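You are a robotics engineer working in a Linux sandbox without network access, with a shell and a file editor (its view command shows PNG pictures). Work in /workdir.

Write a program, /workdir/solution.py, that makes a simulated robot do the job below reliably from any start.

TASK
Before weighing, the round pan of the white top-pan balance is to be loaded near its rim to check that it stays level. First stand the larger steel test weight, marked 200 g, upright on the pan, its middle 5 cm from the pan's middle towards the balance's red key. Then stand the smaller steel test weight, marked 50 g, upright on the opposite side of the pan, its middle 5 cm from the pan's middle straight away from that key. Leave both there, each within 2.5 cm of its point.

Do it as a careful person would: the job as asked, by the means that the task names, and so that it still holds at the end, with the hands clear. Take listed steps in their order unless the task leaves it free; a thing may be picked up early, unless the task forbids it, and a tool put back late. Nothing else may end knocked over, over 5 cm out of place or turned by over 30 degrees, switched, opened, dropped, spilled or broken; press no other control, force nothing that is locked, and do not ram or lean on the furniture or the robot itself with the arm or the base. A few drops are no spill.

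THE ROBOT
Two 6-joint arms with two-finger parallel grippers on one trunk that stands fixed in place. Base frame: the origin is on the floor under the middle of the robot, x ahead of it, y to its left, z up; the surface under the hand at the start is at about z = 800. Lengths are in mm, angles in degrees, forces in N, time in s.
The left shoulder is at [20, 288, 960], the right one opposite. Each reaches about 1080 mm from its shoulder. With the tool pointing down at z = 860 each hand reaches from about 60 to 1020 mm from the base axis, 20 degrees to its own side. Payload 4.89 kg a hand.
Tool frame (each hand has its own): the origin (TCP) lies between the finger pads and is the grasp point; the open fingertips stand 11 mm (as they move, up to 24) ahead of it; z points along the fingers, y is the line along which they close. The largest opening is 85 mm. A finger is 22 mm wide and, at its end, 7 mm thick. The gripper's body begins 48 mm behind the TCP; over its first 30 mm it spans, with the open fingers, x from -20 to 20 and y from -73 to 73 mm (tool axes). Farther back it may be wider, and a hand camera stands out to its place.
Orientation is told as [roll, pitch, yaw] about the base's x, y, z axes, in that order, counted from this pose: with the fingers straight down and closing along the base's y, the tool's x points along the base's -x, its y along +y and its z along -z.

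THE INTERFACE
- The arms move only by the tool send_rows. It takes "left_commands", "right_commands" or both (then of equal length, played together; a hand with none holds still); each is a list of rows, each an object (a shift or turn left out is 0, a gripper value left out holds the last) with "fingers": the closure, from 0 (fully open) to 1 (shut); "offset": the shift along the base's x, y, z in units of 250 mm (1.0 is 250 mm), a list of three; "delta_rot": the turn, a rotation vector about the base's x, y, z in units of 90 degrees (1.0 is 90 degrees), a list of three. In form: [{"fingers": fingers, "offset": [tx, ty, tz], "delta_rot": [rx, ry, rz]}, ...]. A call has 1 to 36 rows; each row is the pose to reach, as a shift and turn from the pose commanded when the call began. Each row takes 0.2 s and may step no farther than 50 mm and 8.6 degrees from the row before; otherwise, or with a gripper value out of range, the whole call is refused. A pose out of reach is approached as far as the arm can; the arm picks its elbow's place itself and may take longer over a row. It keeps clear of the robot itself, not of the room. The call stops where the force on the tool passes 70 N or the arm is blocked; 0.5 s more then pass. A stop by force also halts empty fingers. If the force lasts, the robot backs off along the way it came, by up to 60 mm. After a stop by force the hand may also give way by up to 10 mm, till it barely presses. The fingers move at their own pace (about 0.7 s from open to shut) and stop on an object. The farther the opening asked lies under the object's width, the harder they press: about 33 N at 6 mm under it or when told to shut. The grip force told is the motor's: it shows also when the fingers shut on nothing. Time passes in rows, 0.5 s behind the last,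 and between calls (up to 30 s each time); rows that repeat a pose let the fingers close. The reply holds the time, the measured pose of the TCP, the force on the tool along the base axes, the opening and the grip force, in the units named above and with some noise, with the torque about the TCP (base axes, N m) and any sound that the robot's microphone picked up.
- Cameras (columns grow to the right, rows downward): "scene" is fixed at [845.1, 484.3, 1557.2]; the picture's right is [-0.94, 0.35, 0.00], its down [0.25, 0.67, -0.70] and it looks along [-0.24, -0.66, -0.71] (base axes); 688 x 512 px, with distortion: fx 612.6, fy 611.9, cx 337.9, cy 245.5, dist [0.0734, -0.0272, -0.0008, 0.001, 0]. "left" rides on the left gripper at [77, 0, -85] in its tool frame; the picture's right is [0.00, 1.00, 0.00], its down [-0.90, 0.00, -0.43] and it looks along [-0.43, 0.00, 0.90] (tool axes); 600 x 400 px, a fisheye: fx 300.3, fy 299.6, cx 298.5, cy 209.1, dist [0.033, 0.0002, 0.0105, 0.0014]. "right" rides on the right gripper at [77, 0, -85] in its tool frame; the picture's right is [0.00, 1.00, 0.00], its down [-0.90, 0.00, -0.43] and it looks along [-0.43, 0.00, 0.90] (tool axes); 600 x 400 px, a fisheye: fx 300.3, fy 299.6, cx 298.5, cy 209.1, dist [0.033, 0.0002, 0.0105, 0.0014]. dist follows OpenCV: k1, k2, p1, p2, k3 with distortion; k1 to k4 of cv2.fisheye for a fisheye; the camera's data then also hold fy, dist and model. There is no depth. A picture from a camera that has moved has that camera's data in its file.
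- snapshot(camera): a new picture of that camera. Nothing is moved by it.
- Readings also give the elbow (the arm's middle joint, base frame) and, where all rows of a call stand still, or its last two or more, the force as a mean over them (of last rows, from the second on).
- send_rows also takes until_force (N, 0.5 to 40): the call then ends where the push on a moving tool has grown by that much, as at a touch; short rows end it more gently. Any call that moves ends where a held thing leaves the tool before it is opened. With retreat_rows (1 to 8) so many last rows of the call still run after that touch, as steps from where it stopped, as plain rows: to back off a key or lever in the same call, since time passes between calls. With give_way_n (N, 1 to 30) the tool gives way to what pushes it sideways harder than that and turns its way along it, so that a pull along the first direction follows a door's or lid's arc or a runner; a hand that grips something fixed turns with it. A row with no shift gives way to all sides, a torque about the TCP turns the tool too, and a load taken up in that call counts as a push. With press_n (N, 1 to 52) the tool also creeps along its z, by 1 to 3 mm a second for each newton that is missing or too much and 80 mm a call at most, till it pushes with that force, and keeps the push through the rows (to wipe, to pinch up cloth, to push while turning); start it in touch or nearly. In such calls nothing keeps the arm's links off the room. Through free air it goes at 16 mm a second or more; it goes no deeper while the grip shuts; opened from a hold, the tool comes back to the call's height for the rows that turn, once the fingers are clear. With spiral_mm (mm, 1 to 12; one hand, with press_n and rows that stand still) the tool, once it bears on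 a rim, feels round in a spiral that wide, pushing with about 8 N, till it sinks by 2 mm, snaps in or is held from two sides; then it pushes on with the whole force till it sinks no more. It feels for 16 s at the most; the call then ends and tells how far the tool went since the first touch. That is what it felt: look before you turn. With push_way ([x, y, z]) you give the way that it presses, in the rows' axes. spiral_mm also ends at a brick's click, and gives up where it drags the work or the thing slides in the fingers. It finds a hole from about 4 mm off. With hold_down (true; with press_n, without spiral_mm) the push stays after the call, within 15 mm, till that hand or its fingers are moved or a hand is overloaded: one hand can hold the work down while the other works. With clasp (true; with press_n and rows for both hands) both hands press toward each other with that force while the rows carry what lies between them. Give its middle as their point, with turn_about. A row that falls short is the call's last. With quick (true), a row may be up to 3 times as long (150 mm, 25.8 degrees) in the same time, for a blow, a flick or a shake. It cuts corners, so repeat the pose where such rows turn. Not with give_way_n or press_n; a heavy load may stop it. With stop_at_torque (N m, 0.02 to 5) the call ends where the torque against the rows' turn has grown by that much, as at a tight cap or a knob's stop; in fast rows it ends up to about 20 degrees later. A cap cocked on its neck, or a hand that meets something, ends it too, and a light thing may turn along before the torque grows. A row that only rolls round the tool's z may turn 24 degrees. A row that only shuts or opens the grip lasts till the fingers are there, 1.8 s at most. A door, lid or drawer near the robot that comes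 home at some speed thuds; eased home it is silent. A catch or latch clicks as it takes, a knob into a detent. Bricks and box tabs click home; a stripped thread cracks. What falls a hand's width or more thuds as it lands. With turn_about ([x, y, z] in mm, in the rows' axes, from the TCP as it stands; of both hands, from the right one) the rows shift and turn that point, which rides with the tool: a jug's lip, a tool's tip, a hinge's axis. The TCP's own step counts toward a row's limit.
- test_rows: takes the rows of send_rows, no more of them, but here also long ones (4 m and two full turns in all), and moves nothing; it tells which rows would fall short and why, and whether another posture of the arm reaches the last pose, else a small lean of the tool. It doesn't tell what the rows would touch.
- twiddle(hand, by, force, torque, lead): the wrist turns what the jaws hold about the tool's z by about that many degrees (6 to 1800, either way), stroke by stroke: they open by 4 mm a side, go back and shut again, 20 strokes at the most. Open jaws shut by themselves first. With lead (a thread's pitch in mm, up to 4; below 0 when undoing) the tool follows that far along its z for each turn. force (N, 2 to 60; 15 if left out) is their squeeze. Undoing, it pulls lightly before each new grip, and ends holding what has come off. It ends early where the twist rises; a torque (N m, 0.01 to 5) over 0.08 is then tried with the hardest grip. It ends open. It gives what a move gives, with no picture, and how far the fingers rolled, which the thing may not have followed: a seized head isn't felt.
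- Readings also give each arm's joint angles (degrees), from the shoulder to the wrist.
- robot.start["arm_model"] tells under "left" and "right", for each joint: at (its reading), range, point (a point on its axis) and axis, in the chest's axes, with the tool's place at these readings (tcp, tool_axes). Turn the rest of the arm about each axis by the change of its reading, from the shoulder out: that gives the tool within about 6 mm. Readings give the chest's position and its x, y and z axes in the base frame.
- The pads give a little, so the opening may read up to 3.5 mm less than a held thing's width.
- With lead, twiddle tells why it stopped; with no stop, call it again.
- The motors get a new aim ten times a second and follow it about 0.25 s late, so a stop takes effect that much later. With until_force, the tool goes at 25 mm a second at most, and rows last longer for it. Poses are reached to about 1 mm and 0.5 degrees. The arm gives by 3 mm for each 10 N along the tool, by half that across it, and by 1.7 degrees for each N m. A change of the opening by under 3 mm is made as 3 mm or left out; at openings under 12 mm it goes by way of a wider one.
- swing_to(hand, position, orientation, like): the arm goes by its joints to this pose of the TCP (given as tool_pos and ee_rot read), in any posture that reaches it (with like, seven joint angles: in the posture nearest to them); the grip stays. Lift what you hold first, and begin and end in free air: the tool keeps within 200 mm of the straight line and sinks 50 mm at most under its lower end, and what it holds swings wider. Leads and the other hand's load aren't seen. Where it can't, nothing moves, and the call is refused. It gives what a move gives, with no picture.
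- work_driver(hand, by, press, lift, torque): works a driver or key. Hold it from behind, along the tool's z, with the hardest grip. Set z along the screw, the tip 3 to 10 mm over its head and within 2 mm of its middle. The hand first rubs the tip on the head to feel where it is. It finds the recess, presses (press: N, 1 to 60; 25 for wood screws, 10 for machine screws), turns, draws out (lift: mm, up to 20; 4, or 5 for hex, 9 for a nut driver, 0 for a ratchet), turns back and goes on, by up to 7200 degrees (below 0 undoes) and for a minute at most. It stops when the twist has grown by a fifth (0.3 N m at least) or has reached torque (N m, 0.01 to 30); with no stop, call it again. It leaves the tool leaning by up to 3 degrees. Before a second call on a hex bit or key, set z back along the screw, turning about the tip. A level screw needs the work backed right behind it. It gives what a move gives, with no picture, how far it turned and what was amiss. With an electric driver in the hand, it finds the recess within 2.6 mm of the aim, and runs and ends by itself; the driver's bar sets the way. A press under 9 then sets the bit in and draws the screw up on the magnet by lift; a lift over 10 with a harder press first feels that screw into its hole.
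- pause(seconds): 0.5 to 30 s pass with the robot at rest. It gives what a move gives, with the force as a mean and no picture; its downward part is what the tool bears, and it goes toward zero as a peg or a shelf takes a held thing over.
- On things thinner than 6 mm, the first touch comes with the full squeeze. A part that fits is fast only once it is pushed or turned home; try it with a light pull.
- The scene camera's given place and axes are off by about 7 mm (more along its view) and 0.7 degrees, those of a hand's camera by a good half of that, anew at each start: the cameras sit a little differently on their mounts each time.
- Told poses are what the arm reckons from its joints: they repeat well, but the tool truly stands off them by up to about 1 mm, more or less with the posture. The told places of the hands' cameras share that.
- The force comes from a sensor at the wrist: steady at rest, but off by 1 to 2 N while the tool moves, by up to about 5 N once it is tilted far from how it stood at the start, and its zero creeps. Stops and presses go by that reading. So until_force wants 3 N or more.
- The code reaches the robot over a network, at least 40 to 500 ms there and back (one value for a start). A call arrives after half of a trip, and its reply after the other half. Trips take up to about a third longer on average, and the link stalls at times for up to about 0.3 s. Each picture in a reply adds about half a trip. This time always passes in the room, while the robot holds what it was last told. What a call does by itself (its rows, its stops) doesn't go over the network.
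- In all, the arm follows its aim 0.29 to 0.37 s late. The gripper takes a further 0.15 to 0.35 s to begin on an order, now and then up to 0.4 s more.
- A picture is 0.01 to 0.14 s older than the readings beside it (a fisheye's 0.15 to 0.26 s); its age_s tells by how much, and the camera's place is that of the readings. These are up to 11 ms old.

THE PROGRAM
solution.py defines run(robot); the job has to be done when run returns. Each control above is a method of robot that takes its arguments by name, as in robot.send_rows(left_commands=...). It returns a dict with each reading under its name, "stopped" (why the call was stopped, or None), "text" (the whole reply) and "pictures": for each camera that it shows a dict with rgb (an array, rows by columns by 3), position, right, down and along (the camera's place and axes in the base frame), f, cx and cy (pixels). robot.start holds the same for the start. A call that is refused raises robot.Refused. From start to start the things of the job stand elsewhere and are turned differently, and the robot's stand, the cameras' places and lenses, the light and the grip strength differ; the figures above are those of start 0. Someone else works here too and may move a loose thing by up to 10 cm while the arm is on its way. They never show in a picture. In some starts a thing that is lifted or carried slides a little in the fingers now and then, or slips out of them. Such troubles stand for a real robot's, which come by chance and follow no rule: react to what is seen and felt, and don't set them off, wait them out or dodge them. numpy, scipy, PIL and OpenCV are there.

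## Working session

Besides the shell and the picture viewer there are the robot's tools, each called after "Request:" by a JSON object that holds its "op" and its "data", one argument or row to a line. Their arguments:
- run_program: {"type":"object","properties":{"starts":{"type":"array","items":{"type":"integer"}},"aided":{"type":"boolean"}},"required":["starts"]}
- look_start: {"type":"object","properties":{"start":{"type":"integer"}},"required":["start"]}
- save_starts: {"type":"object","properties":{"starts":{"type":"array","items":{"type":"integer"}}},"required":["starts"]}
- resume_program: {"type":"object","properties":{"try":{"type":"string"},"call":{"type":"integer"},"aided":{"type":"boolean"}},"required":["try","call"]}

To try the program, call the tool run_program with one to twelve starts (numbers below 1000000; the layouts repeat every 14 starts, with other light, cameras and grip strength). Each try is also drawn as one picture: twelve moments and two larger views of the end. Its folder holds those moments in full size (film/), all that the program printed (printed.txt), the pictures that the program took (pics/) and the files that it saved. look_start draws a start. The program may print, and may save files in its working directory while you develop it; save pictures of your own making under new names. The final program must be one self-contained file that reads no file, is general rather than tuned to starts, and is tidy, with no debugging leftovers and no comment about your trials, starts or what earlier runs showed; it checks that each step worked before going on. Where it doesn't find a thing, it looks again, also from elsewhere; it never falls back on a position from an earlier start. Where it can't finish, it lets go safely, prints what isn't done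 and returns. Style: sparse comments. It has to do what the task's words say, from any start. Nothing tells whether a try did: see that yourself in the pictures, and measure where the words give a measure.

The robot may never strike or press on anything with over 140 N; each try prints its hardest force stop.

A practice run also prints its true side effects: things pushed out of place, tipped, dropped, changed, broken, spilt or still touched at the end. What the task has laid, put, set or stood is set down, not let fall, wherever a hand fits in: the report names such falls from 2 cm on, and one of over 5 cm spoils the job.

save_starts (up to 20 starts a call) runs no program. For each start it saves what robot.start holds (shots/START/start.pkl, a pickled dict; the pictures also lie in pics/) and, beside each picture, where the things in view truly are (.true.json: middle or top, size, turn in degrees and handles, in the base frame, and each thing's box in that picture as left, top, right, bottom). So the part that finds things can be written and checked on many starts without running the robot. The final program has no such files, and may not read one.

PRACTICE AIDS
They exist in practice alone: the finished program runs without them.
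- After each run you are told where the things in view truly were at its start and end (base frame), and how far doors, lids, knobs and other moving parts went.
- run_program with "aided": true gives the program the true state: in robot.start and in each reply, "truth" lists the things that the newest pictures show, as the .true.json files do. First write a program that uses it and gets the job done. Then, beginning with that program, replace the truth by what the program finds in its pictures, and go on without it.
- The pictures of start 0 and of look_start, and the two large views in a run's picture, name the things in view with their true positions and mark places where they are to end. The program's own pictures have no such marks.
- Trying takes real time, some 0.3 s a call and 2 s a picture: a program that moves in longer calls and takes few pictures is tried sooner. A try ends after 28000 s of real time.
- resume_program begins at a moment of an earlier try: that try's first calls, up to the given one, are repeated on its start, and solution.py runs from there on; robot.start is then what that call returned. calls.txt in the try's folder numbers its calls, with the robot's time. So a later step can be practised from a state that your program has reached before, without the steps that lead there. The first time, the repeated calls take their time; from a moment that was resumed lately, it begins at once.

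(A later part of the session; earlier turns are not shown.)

```bash
cd /workdir && sed -n 330,660p core.py
```

```text
    if len(pairs) < 30:
        return np.zeros(6), BENCH
    which = pairs[:, :2].astype(int)
    spots = np.dstack([pairs[:, 2:].reshape(-1, 2, 2), np.full(which.shape, BENCH)])
    origins = np.array([view.position for view in views])[which]
    axes = np.array([view.axes for view in views])[which]
    rays = np.einsum("nkji,nkj->nki", axes, spots - origins)

    def errors(x):
        shift, turn, rise, each = x[:3], x[3:6], x[6], x[7:]
        starts = origins + axes @ shift + each.reshape(-1, 3)[which]
        ways = np.einsum("nkij,nkj->nki", axes, rays @ Rotation.from_rotvec(turn, degrees=True).as_matrix().T)
        hits = starts[..., :2] + ways[..., :2] * (BENCH + rise - starts[..., 2:]) / ways[..., 2:]
        miss = (hits[:, 0] - hits[:, 1]).ravel()
        return np.r_[np.sign(miss) * np.sqrt(np.log1p((miss / 0.7) ** 2)), shift / 3, turn / 0.4, rise / 1.5, each / 0.4]

    x = least_squares(errors, np.zeros(7 + 3 * len(views)), max_nfev=30).x
    return x[:6], BENCH + x[6]


class Edges:
    """Finds shapes by the edges that several views agree on at the shapes' own heights."""

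    def __init__(self, views, grid, slant=55):
        self.views, self.grid, self.slant, self.planes = views, grid, slant, {}

    def plane(self, z):
        """The mean edge direction on a level plane, as a complex number of twice its angle."""
        if z not in self.planes:
            total, count = np.zeros(self.grid.shape, np.complex64), np.zeros(self.grid.shape, np.float32)
            points = self.grid.at(z)
            for view in self.views:
                flat, valid = view.sample(points, slant=self.slant)
                if valid.any():
                    gx, gy = slopes(flat, max(0.8 / self.grid.step, 0.6))
                    power = gx * gx + gy * gy
                    usual = 1.5 * np.median(power[valid]) + 0.01 * self.grid.step ** 2
                    total += (gy - 1j * gx) ** 2 * (valid / (power + usual))
                    count += valid
            self.planes[z] = total / (count + 0.5)
        return self.planes[z]

    def match(self, curves, floor, turn=0.0):
        """For each place, how well all the curves are followed by edges (0 to 1)."""
        spin = np.exp(1j * np.radians(turn))
        rows, cols = self.grid.shape
        score = np.ones(self.grid.shape, np.float32)
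        for curve in curves:
            places, heights, tangents = np.broadcast_arrays(*curve)
            shifts = places * spin / self.grid.step
            pad, levels = int(np.abs(shifts).max()) + 1, np.round(heights / 2) * 2
            total = np.zeros(self.grid.shape, np.complex64)
            for level in np.unique(levels):
                plane = np.pad(self.plane(floor + level), pad)
                for shift, tangent in zip(shifts[levels == level], tangents[levels == level] * spin):
                    row, col = pad + round(shift.real), pad + round(shift.imag)
                    total += plane[row:row + rows, col:col + cols] * np.complex64(np.conj(tangent) ** 2)
            score *= np.maximum(total.real / shifts.size, 0.002) ** (1 / len(curves))
        return score

    def best(self, kind, floor, allowed, turns):
        """The best fit of a weight in the allowed places; a turn of None is upright, others lie along that azimuth."""
        fits = []
        for turn in turns:
            curves = kind.upright_edges() if turn is None else kind.lying_edges()
            index, score = peak(self.match(curves, floor, turn or 0.0) * allowed)
            fits.append(Weight(kind, self.grid.place(index), floor, turn, score))
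        return max(fits, key=lambda fit: fit.score)

    def knob_contrast(self, weight, azimuth):
        """The play of light across the axis just beyond one end of a lying weight's body."""
        kind = weight.kind
        along, across = np.mgrid[0.41:0.67:14j, -0.6:0.6:9j]
        points = (weight.middle + along[..., None] * kind.height * heading(azimuth)
                  + kind.radius * (across[..., None] * heading(azimuth + 90) + 0.45 * UP))
        sheets = [sheet for sheet, valid in (view.sample(points) for view in self.views) if valid.all()]
        return np.mean([np.abs(s[:, 4:] - 2 * s[:, 2:-2] + s[:, :-4]).mean() for s in sheets] or [0.0])

    def weights(self, floors, least, changed=True):
        """The weights seen on the floors, each a height and a mask. Lying ones count only where something changed."""
        fits = [self.best(kind, floor, allowed & where, turns) for kind in (LARGE, SMALL) for floor, allowed in floors
                for turns, where in (([None], True), (range(0, 180, 6), changed))]
        found = {}
        for fit in sorted(fits, key=lambda fit: -fit.score):
            taken = any(gap(fit.place, other.place) < other.kind.height * 0.7 for other in found.values())
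            if fit.kind in found or taken or fit.score < least:
                continue
            if not fit.upright:
                fit.knob = max((fit.knob, fit.knob + 180), key=lambda end: self.knob_contrast(fit, end))
            found[fit.kind] = fit
        return found


def change(views, earlier, grid, z):
    """How much a level plane differs from earlier views that were taken from the same places (0 to 1)."""
    total, count = np.zeros((2,) + grid.shape, np.float32)
    for view, old in product(views, earlier):
        if np.linalg.norm(view.position - old.position) < 10 and np.abs(view.axes - old.axes).max() < 0.05:
            (now, seen), (then, was_seen) = (each.sample(grid.at(z), slant=62) for each in (view, old))
            if (valid := seen & was_seen).any():
                difference = blur(now - then, 1.5 / grid.step)
                difference = blur(np.abs(difference - np.median(difference[valid])), 3 / grid.step)
                total += np.clip(10 * difference - 0.3, 0, 1) * valid
                count += valid
    return total / (count + 1)


def find_balance(views, grid, heights):
    """The pan by its round rim, and the red key nearest to it."""
    edges = Edges(views, grid, slant=68)
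    ring = np.exp(2j * np.pi * np.arange(120) / 120)
    rim = [(Balance.RADIUS * half, 0.0, 1j * half) for half in (ring[:60], ring[60:])]
    index, score, z = max(((*peak(edges.match(rim, z)), z) for z in heights), key=lambda fit: fit[1])
    if score < 0.2:
        return None
    pan = np.r_[grid.place(index), z]
    near = Grid.around(pan, Balance.KEY_DISTANCE + 30, 1.5)
    total, count = np.zeros(near.shape, np.float32), np.zeros(near.shape, np.float32)
    for view in views:
        tint = np.log(view.rgb.astype(np.float32) + 12)
        tint -= np.median(tint, axis=(0, 1))
        red, valid = view.sample(near.at(z - Balance.KEY_DROP), tint[..., 0] - tint[..., 1:].max(2), slant=68)
        total += red * valid
        count += valid
    redness = blur(total / (count + 0.5), 4 / near.step)
    index, score = peak(redness * (np.abs(near.distance(pan) - Balance.KEY_DISTANCE) < 22))
    return Balance(pan, np.r_[near.place(index), z - Balance.KEY_DROP]) if score > 0.2 else None


class Floor:
    """Where the bench is bare: space is empty where views agree on the bench's grain behind it."""

    def __init__(self, views, grid, bench, known):
        """Lines of sight through the known shapes are left out."""
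        self.views, self.grid, self.bench = views, grid, bench
        window, points = 2.5 / grid.step, grid.at(bench)
        fields = []
        for view in views:
            flat, valid = view.sample(points)
            for shape in known:
                valid &= ~grid.cover(np.r_[shape[:, :2], self.behind(view, shape[:, :2], shape[:, 2:])], 6)
            gx, gy = slopes(flat - blur(flat, 2 * window), 1 / grid.step)
            scale = np.median(np.hypot(gx, gy)[valid]) + 1e-6 if valid.any() else 1
            fields.append((gx / scale, gy / scale, valid))
        best = np.full((len(views),) + grid.shape, np.nan, np.float32)
        for i, j in combinations(range(len(views)), 2):
            base = (views[j].position - views[i].position)[:2]
            if 55 < np.linalg.norm(base) < 300:
                ux, uy = (base / np.linalg.norm(base)).tolist()
                a, b = (ux * fields[k][0] + uy * fields[k][1] for k in (i, j))
                alike = 2 * blur(a * b, window) / (blur(a * a + b * b, window) + 0.1)
                alike[~(fields[i][2] & fields[j][2])] = np.nan
                best[i], best[j] = np.fmax(best[i], alike), np.fmax(best[j], alike)
        self.agreement = np.clip((best - 0.45) / 0.4, 0, 1)

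    def behind(self, view, xy, z):
        eye = view.position
        return eye[:2] + (xy - eye[:2]) * (eye[2] - self.bench) / (eye[2] - z)

    def emptiness(self, height):
        rays = [self.grid.read(agreement, self.behind(view, self.grid.xy, self.bench + height), np.nan)
                for view, agreement in zip(self.views, self.agreement)]
        return ((np.nansum(rays, 0) + 0.1) / (np.isfinite(rays).sum(0) + 0.3)).astype(np.float32)


def likely_places(views, earlier, grid, bench, balance, kind):
    """Places on the bench that look like this weight, the likeliest first, and whether what is there is new."""
    edges = Edges(views, grid)
    score = edges.match(kind.upright_edges(), bench)
    for turn in range(0, 180, 15):
        score = np.maximum(score, edges.match(kind.lying_edges(), bench, turn))
    empty = Floor(views, grid, bench, []).emptiness(kind.radius)
    inside, around = (cv2.filter2D(empty, -1, disc / disc.sum())
                      for disc in (grid.disc(kind.radius), grid.disc(kind.radius + 25)))
    new = change(views, earlier, grid, bench + kind.radius) * (1 - inside)
    score = (score + 0.3 * (around - inside) + 0.4 * new) * (around + new / 2 > 0.3) * balance.has_before_it(grid.xy)
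    for _ in range(3):
        index, best = peak(score)
        if best <= 0:
            return
        place = grid.place(index)
        score[grid.distance(place) < 40] = 0
        yield place, new[grid.distance(place) < 15].max() > 0.4


class Terrain:
    """The heights of all but the weight that is to be taken, as maps that are widened by several margins."""
    MARGINS = (0, 4, 10, 20)

    def __init__(self, views, grid, bench, balance, taken, others):
        self.grid, self.bench = grid, bench
        known = [thing.shape() for thing in (balance, taken, *others)]
        floor = Floor(views, grid, bench, known)
        explained = np.any([grid.cover(shape[:, :2], 10) for shape in known], 0)
        self.bare = ~grid.opened((floor.emptiness(5) < 0.55) & ~explained, 6)
        wide = grid.opened(self.bare, 15)
        off_bench = ~np.maximum.accumulate(wide, axis=0) & wide.any(0)
        standing = ~self.bare & ~off_bench
        # What lies far from any bare bench is unseen, and may be taller than the loose things.
        unseen = np.clip(2 * (distance_transform_edt(standing) * grid.step - 80), 0, 200)
        heights = np.zeros(grid.shape)
        for level in np.linspace(20, TALLEST, 7):
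            heights[standing] = level
            standing &= floor.emptiness(level) < 0.6
        tops = np.where(balance.covers(grid.xy), balance.top(grid.xy), bench + heights + unseen)
        for shape in known[2:]:
            tops[grid.cover(shape[:, :2], 1)] = shape[:, 2].max()
        self.bare &= tops <= bench
        self.maps = {margin: cv2.dilate(tops.astype(np.float32), grid.disc(margin)) for margin in self.MARGINS}

    def lowest(self, poses, shape, margin):
        """For each pose, the least height of the TCP at which the shape stays clear."""
        points = np.array([shape @ attitude(*pose[3:]).T + (*pose[:2], 0) for pose in poses])
        return (self.grid.read(self.maps[margin], points[..., :2], self.bench + TALLEST) - points[..., 2]).max(1)

    def tightness(self, pose, shape):
        """A cost that is 0 with room to spare and grows as the shape comes near to things, or into them."""
        depths = [self.lowest([pose], shape, margin)[0] - pose[2] for margin in self.MARGINS]
        return float(np.clip(np.array(depths) / 20, 0, 1) @ (250, 40, 12, 4))

    def free_spots(self, near):
        """Places on the bench with much room around them, the best first."""
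        room = distance_transform_edt(self.bare) * self.grid.step
        merit = np.where(room > 45, 4 * np.minimum(room, 110) - self.grid.distance(near), -np.inf)
        spots = []
        while len(spots) < 3 and np.isfinite(merit.max()):
            spots.append(self.grid.place(np.unravel_index(np.argmax(merit), merit.shape)))
            merit[self.grid.distance(spots[-1]) < 60] = -np.inf
        return spots


# Moving

class Hand:
    def __init__(self, robot, name, azimuth):
        self.robot, self.name, self.azimuth = robot, name, azimuth
        self.mount = np.zeros(6)
        self.take(robot.start)

    def take(self, reading):
        self.tcp = np.array(reading[f"{self.name}_tool_pos"])
        turn = Rotation.from_euler("xyz", reading[f"{self.name}_ee_rot"], degrees=True)
        self.tool = turn.as_matrix() @ np.diag([-1.0, 1.0, -1.0])
        self.opening = reading[f"{self.name}_gripper_width"]
        self.grip_force = reading[f"{self.name}_finger_force"]
        self.azimuth += wrapped(np.degrees(np.arctan2(self.tool[0, 1], -self.tool[1, 1])) - self.azimuth)
        tilt = np.degrees(np.arctan2(self.tool[:, 2] @ heading(self.azimuth), -self.tool[2, 2]))
        self.pose = np.r_[self.tcp, self.azimuth, tilt]

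    def commands(self, poses, opening=None):
        rows, turn = [], np.zeros(3)
        for pose in poses:
            short = Rotation.from_matrix(attitude(*pose[3:]) @ self.tool.T).as_rotvec(degrees=True)
            long = short * (1 - 360 / max(np.linalg.norm(short), 1e-9))
            turn = min(short, long, key=lambda way: np.linalg.norm(way - turn))
            rows.append({"offset": ((pose[:3] - self.tcp) / 250).tolist(), "delta_rot": (turn / 90).tolist()})
            if opening is not None:
                rows[-1]["fingers"] = float(np.clip(1 - opening / FULL_OPENING, 0, 1))
        return {f"{self.name}_commands": rows}

    def move(self, *poses, stride=35, opening=None, settle=2, **options):
        """Goes through the poses; tells whether it got there."""
        way = steps([self.pose, *poses], stride)
        way += way[-1:] * settle
        for first in range(0, len(way), ROWS):
            part = way[first:first + ROWS]
            reply = self.robot.send_rows(**self.commands(part, opening), **options)
            self.take(reply)
            if reply["stopped"] or np.abs(self.pose - part[-1]).max() > 6:
                return False
        return True

    def reaches(self, *poses):
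        way = steps([self.pose, *poses], 400, turn=40)
        return not any("fall short" in key for key in self.robot.test_rows(**self.commands(way[:36])))

    def set_opening(self, opening):
        self.move(self.pose, opening=opening, settle=4)

    def holds(self, width):
        return abs(self.opening - width) < 3 and self.grip_force > 8

    def view(self, picture):
        return View(picture, self.tcp, self.tool, self.opening, self.mount)

    def look(self):
        return self.view(self.robot.snapshot(camera=self.name)["pictures"][self.name])


@dataclass
class Plan:
    """One pick and put: the hand's poses, the width between the pads, and the weight before and after."""
    purpose: str
    grip: np.ndarray
    put: np.ndarray
    width: float
    weight: Weight
    result: Weight

    @property
    def shape(self):
        load = (self.weight.shape() - self.grip[:3]) @ attitude(*self.grip[3:])
        return np.r_[hand_shape(self.width), load]


def grip_pose(weight, width, azimuth, tilt, ahead):
    """The pose that has the fingers' lowest corner just over the floor, so far ahead of the weight's middle."""
    tool = attitude(azimuth, tilt)
    corner = fingertips(width) * tool[:, 2] - np.sign(tilt) * FINGER_WIDTH / 2 * tool[:, 0]
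    return np.r_[np.r_[weight.place, weight.floor + TIP_GAP] + ahead * heading(azimuth) - corner, azimuth, tilt]


def grips(weight):
    """Ways to take a weight, as (cost, purpose, width, pose). Purposes are to place it, stand it up or shift it."""
    kind, width = weight.kind, 2 * weight.kind.radius
    for azimuth in range(-45, 345, 15) if weight.upright else ():
        for tilt in (30, 38, 45):
            yield tilt - 30, "place", width, grip_pose(weight, width, azimuth, tilt, -1)
        for ahead in (0, -6):
            yield 60 - ahead, "shift", width, grip_pose(weight, width, azimuth, 0, ahead)
    for quarter in () if weight.upright else range(-4, 4):
        azimuth = weight.knob % 360 + 90 * quarter
        if not -45 < azimuth < 345:
            continue
        if quarter % 2 == 0:
            tilt = 50 if quarter % 4 else -40
            ahead = np.sign(tilt) * (kind.body / 2 - TIP_GAP - FINGER_WIDTH * np.cos(np.radians(tilt)))
            yield 0, "stand", width, grip_pose(weight, width, azimuth, tilt, ahead)
        for tilt, back in product((0, 20, 40), (0, 5)):
            pose = grip_pose(weight, kind.height if quarter % 2 else width, azimuth, tilt, -back - 4 * np.sign(tilt))
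            if quarter % 2:
```

```bash
cd /workdir && sed -n 660,960p core.py; cat dev.py; cat tiny.sh brief.sh
```

```text
            if quarter % 2:
                pose[:3] += (kind.height - kind.body) / 2 * heading(weight.knob)
            yield 40 + 15 * (quarter % 2) + back + tilt / 4, "shift", kind.height if quarter % 2 else width, pose


# The job

class Job:
    def __init__(self, robot):
        self.robot = robot
        self.hand = Hand(robot, "left", 180.0)
        self.grid = Grid((200, -600), (1150, 520), 1.5)
        self.bench, self.balance, self.terrain = BENCH, None, None
        self.pan_poses, self.first_views = [], []
        self.wide_surveys = self.idle_rounds = 0
        self.vain_grips = []
        self.set_down_kinds = set()
        self.open_tasks = [LARGE, SMALL]

    def way_to(self, pose):
        """The empty hand's way to a pose: over whatever stands in between, and with wide turns made near the robot."""
        start, end = (each if each[2] > self.bench + TALLEST + 20 else raised(each, self.bench + TRAVEL - each[2])
                      for each in (self.hand.pose, pose))
        turn = [np.array([450, 100, self.bench + TRAVEL, each[3], 5]) for each in (start, end)]
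        return [start, *(turn if abs(end[3] - start[3]) > 90 else []), end, pose]

    def reaches(self, first, *others):
        return self.hand.reaches(*self.way_to(first), *others)

    def go(self, pose, opening=None):
        start, *way = self.way_to(pose)
        risen = start[2] <= self.hand.pose[2] or self.hand.move(start, settle=0)
        if not (risen and self.hand.move(*way, opening=opening, settle=1)):
            raise Setback("the hand did not get to its place")

    def views_from(self, poses):
        views = []
        for pose in np.array(poses, float):
            if self.reaches(pose):
                self.go(pose, FULL_OPENING)
                views.append(self.hand.look())
        if not views:
            raise Setback("no place to look from is within reach")
        return views

    def survey(self, wider):
        """Views of the bench in three rows, the farthest one looking ahead."""
        self.wide_surveys += wider
        shift = 40 * (self.wide_surveys % 2) * wider
        ys = np.linspace(260 + 110 * wider, -380 - 60 * wider, 6 + wider)
        rows = ((320, 12, ys), (440, 12, ys[::-1]), (580, 32, ys))
        return self.views_from([(x + shift, y, self.bench + 200, np.interp(y, (-380, 370), (-20, 35)), tilt)
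                                for x, tilt, row in rows for y in row])

    def prepare(self):
        """Parks the right hand, measures the camera's mount and finds the balance. Gives the survey's views."""
        right = Hand(self.robot, "right", -180.0)
        right.move(np.array([420, -700, max(right.tcp[2], 1250), -180, 0]))
        first = [self.hand.view(self.robot.start["pictures"]["left"])]
        first += self.views_from([(480, 0, self.bench + 220, 180, 0), (450, 100, self.bench + 220, 100, 0)])
        for wider in (False, True, True):
            views = self.survey(wider)
            if not wider:
                self.hand.mount, self.bench = calibrate(first + views, Grid((250, -520), (780, 400), 1.25))
                for view in views:
                    view.correct(self.hand.mount)
            ahead = [view for view in views if view.position[0] > 560]
            self.balance = find_balance(ahead, Grid((450, -550), (1200, 550), 3.0), self.bench + np.arange(50, 100, 6))
            if self.balance:
                break
        else:
            raise Setback("the balance was not found")
        spots = np.array([(135, -55), (30, -60), (10, 0), (30, 60), (75, 0), (135, 55)]) @ self.balance.axes
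        self.pan_poses = [(*(self.balance.pan + (*spot, 110)), self.balance.facing + 22, 36) for spot in spots]
        return views

    def check_pan(self):
        """Measures the pan and the key anew from close by. Gives the views and the weights on the balance."""
        views, pan = self.views_from(self.pan_poses), self.balance.pan
        self.balance = find_balance(views, Grid.around(pan, 125, 1.0), pan[2] + np.arange(-6, 7)) or self.balance
        balance, grid = self.balance, Grid.around(self.balance.pan, 150, 0.8)
        on_pan = grid.distance(balance.pan) < balance.RADIUS
        on_housing = balance.covers(grid.xy) & (balance.local(grid.xy)[0] < balance.TOP_END - 3) & ~on_pan
        floors = [(balance.pan[2], on_pan), (balance.pan[2] - balance.STEP, on_housing)]
        changed = change(views, self.first_views, grid, balance.pan[2] + 6) > 0.4
        return views, Edges(views, grid).weights(floors, 0.18, changed)

    def inspect(self, place, is_new):
        """Five views from close above a place on the bench, and the weights that they show there."""
        azimuth = np.interp(place[1], (-380, 370), (-20, 35))
        middle = np.r_[place, self.bench + 135] - 50 * heading(azimuth)
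        offsets = [60 * heading(azimuth + turn) for turn in (180, 90, 0, -90)] + [0 * UP]
        views = self.views_from([(*(middle + offset), azimuth, 14) for offset in offsets])
        grid = Grid.around(place, 65, 0.7)
        allowed = (grid.distance(place) < 35) & ~self.balance.covers(grid.xy)
        return views, Edges(views, grid).weights([(self.bench, allowed)], 0.2 if is_new else 0.25)

    def search(self, kind, views):
        for place, is_new in likely_places(views, self.first_views, self.grid, self.bench, self.balance, kind):
            close_views, weights = self.inspect(place, is_new)
            if kind in weights:
                return close_views, weights[kind]
        return [], None

    def puts(self, weight, purpose, grip, spots):
        """Ways to set the weight down from a grip, as (cost, azimuth, tilt, the weight as it will be)."""
        kind, (azimuth, tilt) = weight.kind, grip[3:]
        if purpose == "place":
            result = Weight(kind, self.balance.goal(kind), self.balance.pan[2])
            yield from ((turn / 2, self.balance.facing + 10 + turn, tilt, result) for turn in (0, 10, 20, 35))
            return
        for (rank, spot), turned in product(enumerate(spots), range(15, 330, 45)):
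            knob = None if purpose == "stand" or weight.upright else weight.knob + turned - azimuth
            tilted = tilt - np.copysign(90, tilt) if purpose == "stand" else tilt
            yield 10 * rank, turned, tilted, Weight(kind, spot, self.bench, knob)

    def grip_cost(self, cost, width, grip):
        tried = sum(gap(grip, old) < 15 and abs(grip[3] - old[3]) < 20 for old in self.vain_grips)
        return cost + self.terrain.tightness(grip, hand_shape(width + SPARE_OPENING)) + abs(grip[3] - 10) / 15 + 40 * tried

    def plan(self, weight):
        """The cheapest pick and put within reach that brings the weight on."""
        spots = self.terrain.free_spots(self.balance.pan[:2] + (self.balance.FRONT + 120) * self.balance.axes[0])
        options = []
        for cost, purpose, width, grip in grips(weight):
            cost, shape = self.grip_cost(cost, width, grip), hand_shape(width + SPARE_OPENING)
            held = (weight.middle - grip[:3]) @ attitude(*grip[3:])
            for extra, azimuth, tilt, result in self.puts(weight, purpose, grip, spots):
                put = np.r_[result.middle - attitude(azimuth, tilt) @ held, azimuth, tilt]
                extra += 3 * self.terrain.tightness(put, shape) + abs(azimuth - grip[3]) / 20
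                if not result.upright:
                    extra += min(self.grip_cost(0, *rest) for _, aim, *rest in grips(result) if aim == "stand")
                options.append((cost + extra, Plan(purpose, grip, put, width, weight, result)))

        @cache
        def within_reach(*pose):
            return self.reaches(raised(np.array(pose), 50), raised(np.array(pose), -10))

        for _, plan in sorted(options, key=lambda option: option[0]):
            if within_reach(*plan.grip) and within_reach(*plan.put):
                return plan
        raise Setback("it is out of reach")

    def low_way(self, poses, shape):
        """The way through the poses that keeps the load just clear of whatever is under it."""
        way = np.array([poses[0], *steps([pose * [1, 1, 0, 1, 1] for pose in poses], 15)])
        needs = np.array([self.terrain.lowest(way, shape, margin) for margin in Terrain.MARGINS])
        count = np.arange(len(way))
        lowest = needs[np.minimum(np.minimum(count, count[::-1]), 2), count]
        way[:, 2] = (lowest - 25 * np.abs(count[:, None] - count)).max(1) + CLEARANCE
        return way, (way[:, 2] - self.bench).sum() + (needs[3] - needs[2]).sum() / 4

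    def route(self, plan):
        """The legs of the carry. If there are two, the second goes from the bench up to the pan."""
        def at(pose, places):
            return [np.r_[place, pose[2:]] for place in places]

        start, end, shape = plan.grip, plan.put, plan.shape
        leaves, enters = (self.balance.covers(weight.place) for weight in (plan.weight, plan.result))
        if leaves and enters:
            return [self.low_way([start, end], shape)[0]]
        out = [start] + (at(start, self.balance.lane(plan.weight.place)[::-1]) if leaves else [])
        into = (at(end, self.balance.lane(plan.result.place)) if enters else []) + [end]
        # Most of a wide turn is made on the spot, at the corner of the way.
        turn = (end - start) * (0, 0, 0, 1, 1)
        turn *= max(0.5 - 45 / max(np.abs(turn).max(), 1), 0)
        corners = [(out[-1] + into[0]) / 2 + (dx, dy, 0, 0, 0) for dx, dy in product(range(-150, 151, 30), repeat=2)]
        ways = [self.low_way(out + [corner - turn, corner + turn, into[0]], shape) for corner in corners]
        for way, _ in sorted(ways, key=lambda option: option[1])[::4]:
            if self.reaches(*way[::len(way) // 12 + 1]):
                return [way, self.low_way(into, shape)[0]] if enters else [way]
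        self.vain_grips.append(start)
        raise Setback("no way to carry it is within reach")

    def is_there(self, weight):
        """Whether the camera, from just over the grip, still shows the upright weight where it was."""
        edges = Edges([self.hand.look()], Grid.around(weight.place, 45, 0.5), slant=70)
        return edges.best(weight.kind, weight.floor, edges.grid.distance(weight.place) < 5, [None]).score > 0.16

    def let_go(self, width):
        self.hand.set_opening(width + SPARE_OPENING)
        self.hand.move(raised(self.hand.pose, 50), stride=15, settle=0)

    def set_down(self, plan, pose):
        """Lowers the weight till it is borne, and lets go."""
        if self.hand.move(raised(pose, -8), stride=2, settle=0, until_force=4):
            raise Setback("nothing was felt under it")
        held = self.hand.holds(plan.width)
        self.let_go(plan.width)
        if not held:
            raise Setback("it slipped out of the fingers")

    def pick(self, plan):
        hand = self.hand
        self.go(raised(plan.grip, 50), plan.width + SPARE_OPENING)
        if plan.weight.upright and not self.is_there(plan.weight):
            self.vain_grips.append(plan.grip)
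            raise Setback("it is no longer where it was seen")
        if hand.move(plan.grip, stride=5, until_force=6):
            hand.set_opening(plan.width - SQUEEZE)
            if hand.holds(plan.width):
                return
            self.let_go(plan.width)
        self.vain_grips.append(plan.grip)
        raise Setback("the fingers did not get hold of it")

    def carry(self, plan, way):
        arrived = self.hand.move(*way, stride=22, settle=1)
        if not self.hand.holds(plan.width):
            self.let_go(plan.width)
            raise Setback("it slipped out of the fingers")
        if not arrived:
            done = way[:np.argmin([gap(pose, self.hand.pose) for pose in way]) + 1]
            self.hand.move(*(raised(pose, 20) for pose in done[::-1]), stride=22)
            self.set_down(plan, raised(way[0], -CLEARANCE))
            raise Setback("the carry was stopped")

    def transfer(self, plan):
        legs = self.route(plan)
        self.pick(plan)
        self.idle_rounds = 0
        self.set_down_kinds.discard(plan.weight.kind)
        if len(legs) == 2:
            self.carry(plan, legs[0])
            # A weight that has slid down in the fingers meets the bench in this dip, and is gripped anew.
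            if not self.hand.move(raised(legs[0][-1], SLIDE - CLEARANCE), stride=4, settle=0, until_force=4):
                self.let_go(plan.width)
                raise Setback("it slid in the fingers")
        self.carry(plan, legs[-1])
        self.set_down(plan, plan.put)
        self.set_down_kinds.add(plan.weight.kind)
        if plan.purpose == "shift":
            self.vain_grips.append(plan.grip)

    def undone(self, on_balance):
        def in_place(kind):
            weight = on_balance.get(kind)
            return weight and weight.upright and gap(weight.place, self.balance.goal(kind)) < GOAL_TOLERANCE

        return [kind for kind in (LARGE, SMALL) if not (in_place(kind) and kind in self.set_down_kinds)]

    def advance(self, kind, views, on_balance):
        """Finds the weight and moves it once. Tells whether it was found."""
        weight, close_views = on_balance.pop(kind, None), []
        if not weight:
            close_views, weight = self.search(kind, views)
        if weight:
            self.terrain = Terrain(views + close_views, self.grid, self.bench, self.balance, weight, on_balance.values())
            self.transfer(self.plan(weight))
        return weight is not None

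    def work(self):
        """Moves the first weight that is not in place, till both are or nothing more can be done."""
        survey, found = self.prepare(), True
        for rounds_left in range(ROUNDS, -1, -1):
            self.idle_rounds += 1
            if self.idle_rounds > IDLE_ROUNDS:
                return
            try:
                pan_views, on_balance = self.check_pan()
                self.open_tasks = self.undone(on_balance)
                if not self.open_tasks or not rounds_left:
                    return
                views = pan_views + (survey or self.survey(wider=not found and self.idle_rounds % 2 == 0))
                self.first_views = self.first_views or views
                found = self.advance(self.open_tasks[0], views, on_balance)
            except (Setback, self.robot.Refused) as trouble:
                print(f"The {self.open_tasks[0].name} weight: {trouble}. Looking again.")
                self.withdraw()
            survey = None

    def withdraw(self):
        """Sets down what may still be held, where the hand is, and brings the hand up and back."""
        hand = self.hand
        if hand.grip_force > 8:
            hand.move(raised(hand.pose, self.bench + 15 - hand.pose[2]), stride=4, settle=0, until_force=4)
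            self.let_go(hand.opening)
        start, *way = self.way_to(np.array([480, 150, self.bench + 220, 25, 15]))
        hand.move(start, settle=0)
        if hand.pose[2] < self.bench + TALLEST or not hand.move(*way):
            raise Setback("the hand could not be brought back")


def run(robot):
    job = Job(robot)
    for step in (job.work, job.withdraw):
        try:
            step()
        except (Setback, robot.Refused) as trouble:
            print(f"Stopped: {trouble}.")
    for kind in job.open_tasks:
        print(f"Not done: the {kind.name} weight was not seen standing at its point on the pan.")
    if not job.open_tasks:
        print("Both weights stand at their points on the pan.")


# ---- development hooks (not part of the final program)
import json as _json, time as _time, traceback as _tb, pickle as _pk
_T={'truth':{}, 't':0,'n':0}
def P(*a):
    with open('out.txt','a') as f: print('%5.0f'%_T['t'],*a,file=f)
def _r(x,n=1): return np.round(np.asarray(x,float),n).tolist()
def _w(w): return None if w is None else '%s %s z%.1f %s s%.2f'%(w.kind.name,_r(w.place),w.floor,'up' if w.upright else 'knob %d'%w.knob,w.score)
def _tr(): return ' T:'+' '.join('%d@%s/%d'%(d,_r(t['centre'],0),t['tilt']) for d,t in _T['truth'].items()) if _T['truth'] else ''
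def _note(r):
    _T['t']=r.get('time_s',_T['t'])
    for t in r.get('truth') or []:
        if t['name']=='test weight': _T['truth'][31 if min(t['size'])>25 else 19]=t
_VL=[]
def _wrap(cls,name,after):
    f=getattr(cls,name) if isinstance(cls,type) else globals()[name]
    def g(*a,**k):
        t=_time.process_time(); old=_T.get('tag'); 
        if cls is Job and name not in('go','views_from'): _T['tag']=name
        try: r=f(*a,**k)
        except Setback as e:
            if name in('advance',): P('SETBACK',e,_tr())
            raise
        finally: _T['tag']=old
        s=after(r,*a,**k)
        if s: P(name,s,'(%.0fs)'%(_time.process_time()-t) if _time.process_time()-t>3 else '')
        return r
    if isinstance(cls,type): setattr(cls,name,g)
    else: globals()[name]=g
_wrap(Hand,'take',lambda r,s,rd:(_note(rd),rd.get('stopped') and 'STOP %s at %s w%.1f F%s'%(rd['stopped'][:70],_r(s.pose,0),s.opening,rd.get(s.name+'_contact_force')))[1])
def _view(r,s,pic):
    _VL.append(dict(tag=_T.get('tag'),tcp=s.tcp,tool=s.tool,opening=s.opening,mount=s.mount,truth=dict(_T['truth']),t=_T['t'],cam=pic['position'])); _pk.dump(_VL,open('views.pkl','wb'))
_wrap(Hand,'view',_view)
_wrap(Hand,'reaches',lambda r,s,*p:None if r else 'no '+str(_r(p[-1],0)))
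_wrap(None,'calibrate',lambda r,*a:'%s %.1f'%(_r(r[0]),r[1]))
_wrap(None,'find_balance',lambda r,*a:'none' if r is None else '%s key %s facing %.1f'%(_r(r.pan),_r(r.key-r.pan),r.facing))
_wrap(Job,'prepare',lambda *a:None); _wrap(Job,'survey',lambda r,*a,**k:'%d views'%len(r))
_wrap(Job,'check_pan',lambda r,s:'; '.join(_w(w) for w in r[1].values())+_rej(r[1])+_tr()+' ')
_wrap(Job,'inspect',lambda r,s,p,n:'%s%s: '%(_r(p,0),' new' if n else '')+'; '.join(_w(w) for w in r[1].values())+_rej(r[1])+_tr())
def _plan(r,s,w):
    cv2.imwrite('map_%04d.png'%_T['t'],np.clip((s.terrain.maps[0]-s.bench)*1.8,0,255).astype(np.uint8)[::-1,::-1])
    sh=hand_shape(r.width+SPARE_OPENING)
    return r.purpose+' %s tight %d put %s tight %d -> %s'%(_r(r.grip,0),s.terrain.tightness(r.grip,sh),_r(r.put,0),s.terrain.tightness(r.put,sh),_w(r.result))
_wrap(Job,'plan',_plan)
_wrap(Job,'route',lambda r,s,p:' | '.join('n%d z%s'%(len(w),[int(z) for z in w[::3,2]-s.bench]) for w in r))
_best=Edges.best
def _b(s,*a): _T['fit']=_best(s,*a); _T.setdefault('fits',[]).append(_T['fit']); return _T['fit']
def _rej(r):
    f=[x for x in _T.pop('fits',[])[-8:] if all(gap(x.place,w.place)>30 for w in r.values())]
    return ' rej u%.2f l%.2f'%tuple(max([x.score for x in f if x.upright==u]+[0]) for u in (True,False))
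Edges.best=_b
_wrap(Job,'is_there',lambda r,s,w:'%s %s'%(r,_w(_T['fit']))+_tr())
_wrap(Job,'carry',lambda r,s,*a:'tcp %s'%_r(s.hand.tcp,0)+_tr())
_wrap(Job,'advance',lambda r,*a:None if r else 'NOT FOUND')
_wrap(Job,'transfer',lambda r,s,p:'ok'+_tr())
_run=run
def run(robot):
    try: _run(robot)
    except Exception: P(_tb.format_exc()); raise
    P('END',_tr())
sh brief.sh $1 | grep -v "check_pan  rej\|on purpose\|check_pan 200 g [^;]* up s[^;]*$\|plan place.*tight [0-9] put.*tight 0\|inspect.* up s0.[3-6]\|transfer ok T:31@[^ ]*/0 19@[^ ]*/0" | head -${2:-40}
grep -v "reaches no\|find_balance\| survey \|changed by as muc\| route \| carry \|calibrate\|held thing left\|is_there True" $1/out.txt | sed 's/\.0\([],]\)/\1/g; s/, /,/g; s/ z[0-9]*\.[0-9]//g; s/ s0.00//; s/ rej u0.0[0-9] l0.0[0-9]//' | awk '/check_pan|inspect/{sub(/ T:.*/,"")} {print}' | cut -c1-${2:-150}
```

```bash
cd /workdir && cmp core.py solution.py && python -m pyflakes solution.py 2>&1 | head; awk 'length>125{print FILENAME": "FNR": "length}' solution.py; grep -n "truth\|open(\|pickle" solution.py; ls
```

```text
python3.13: No module named pyflakes
solution.py: 114: 129
aided1.py
brief.sh
cal.pkl
core.py
core_v1.py
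d2.py
data.py
dev.py
drop.py
ed.py
exp1.py
held.py
lay.py
mk.sh
mkd.sh
mont.py
ov.py
pics
poses.pkl
runs
sets.py
shots
show.sh
solution.py
start0
t_a.py
t_b.py
t_c.py
t_cal.py
t_h.py
t_i.py
t_k.py
t_l.py
t_n.py
t_prof.py
t_q.py
t_r.py
t_s.py
t_t.py
t_t2.py
t_u.py
t_v.py
tiny.sh
v2.py
vis.py
```

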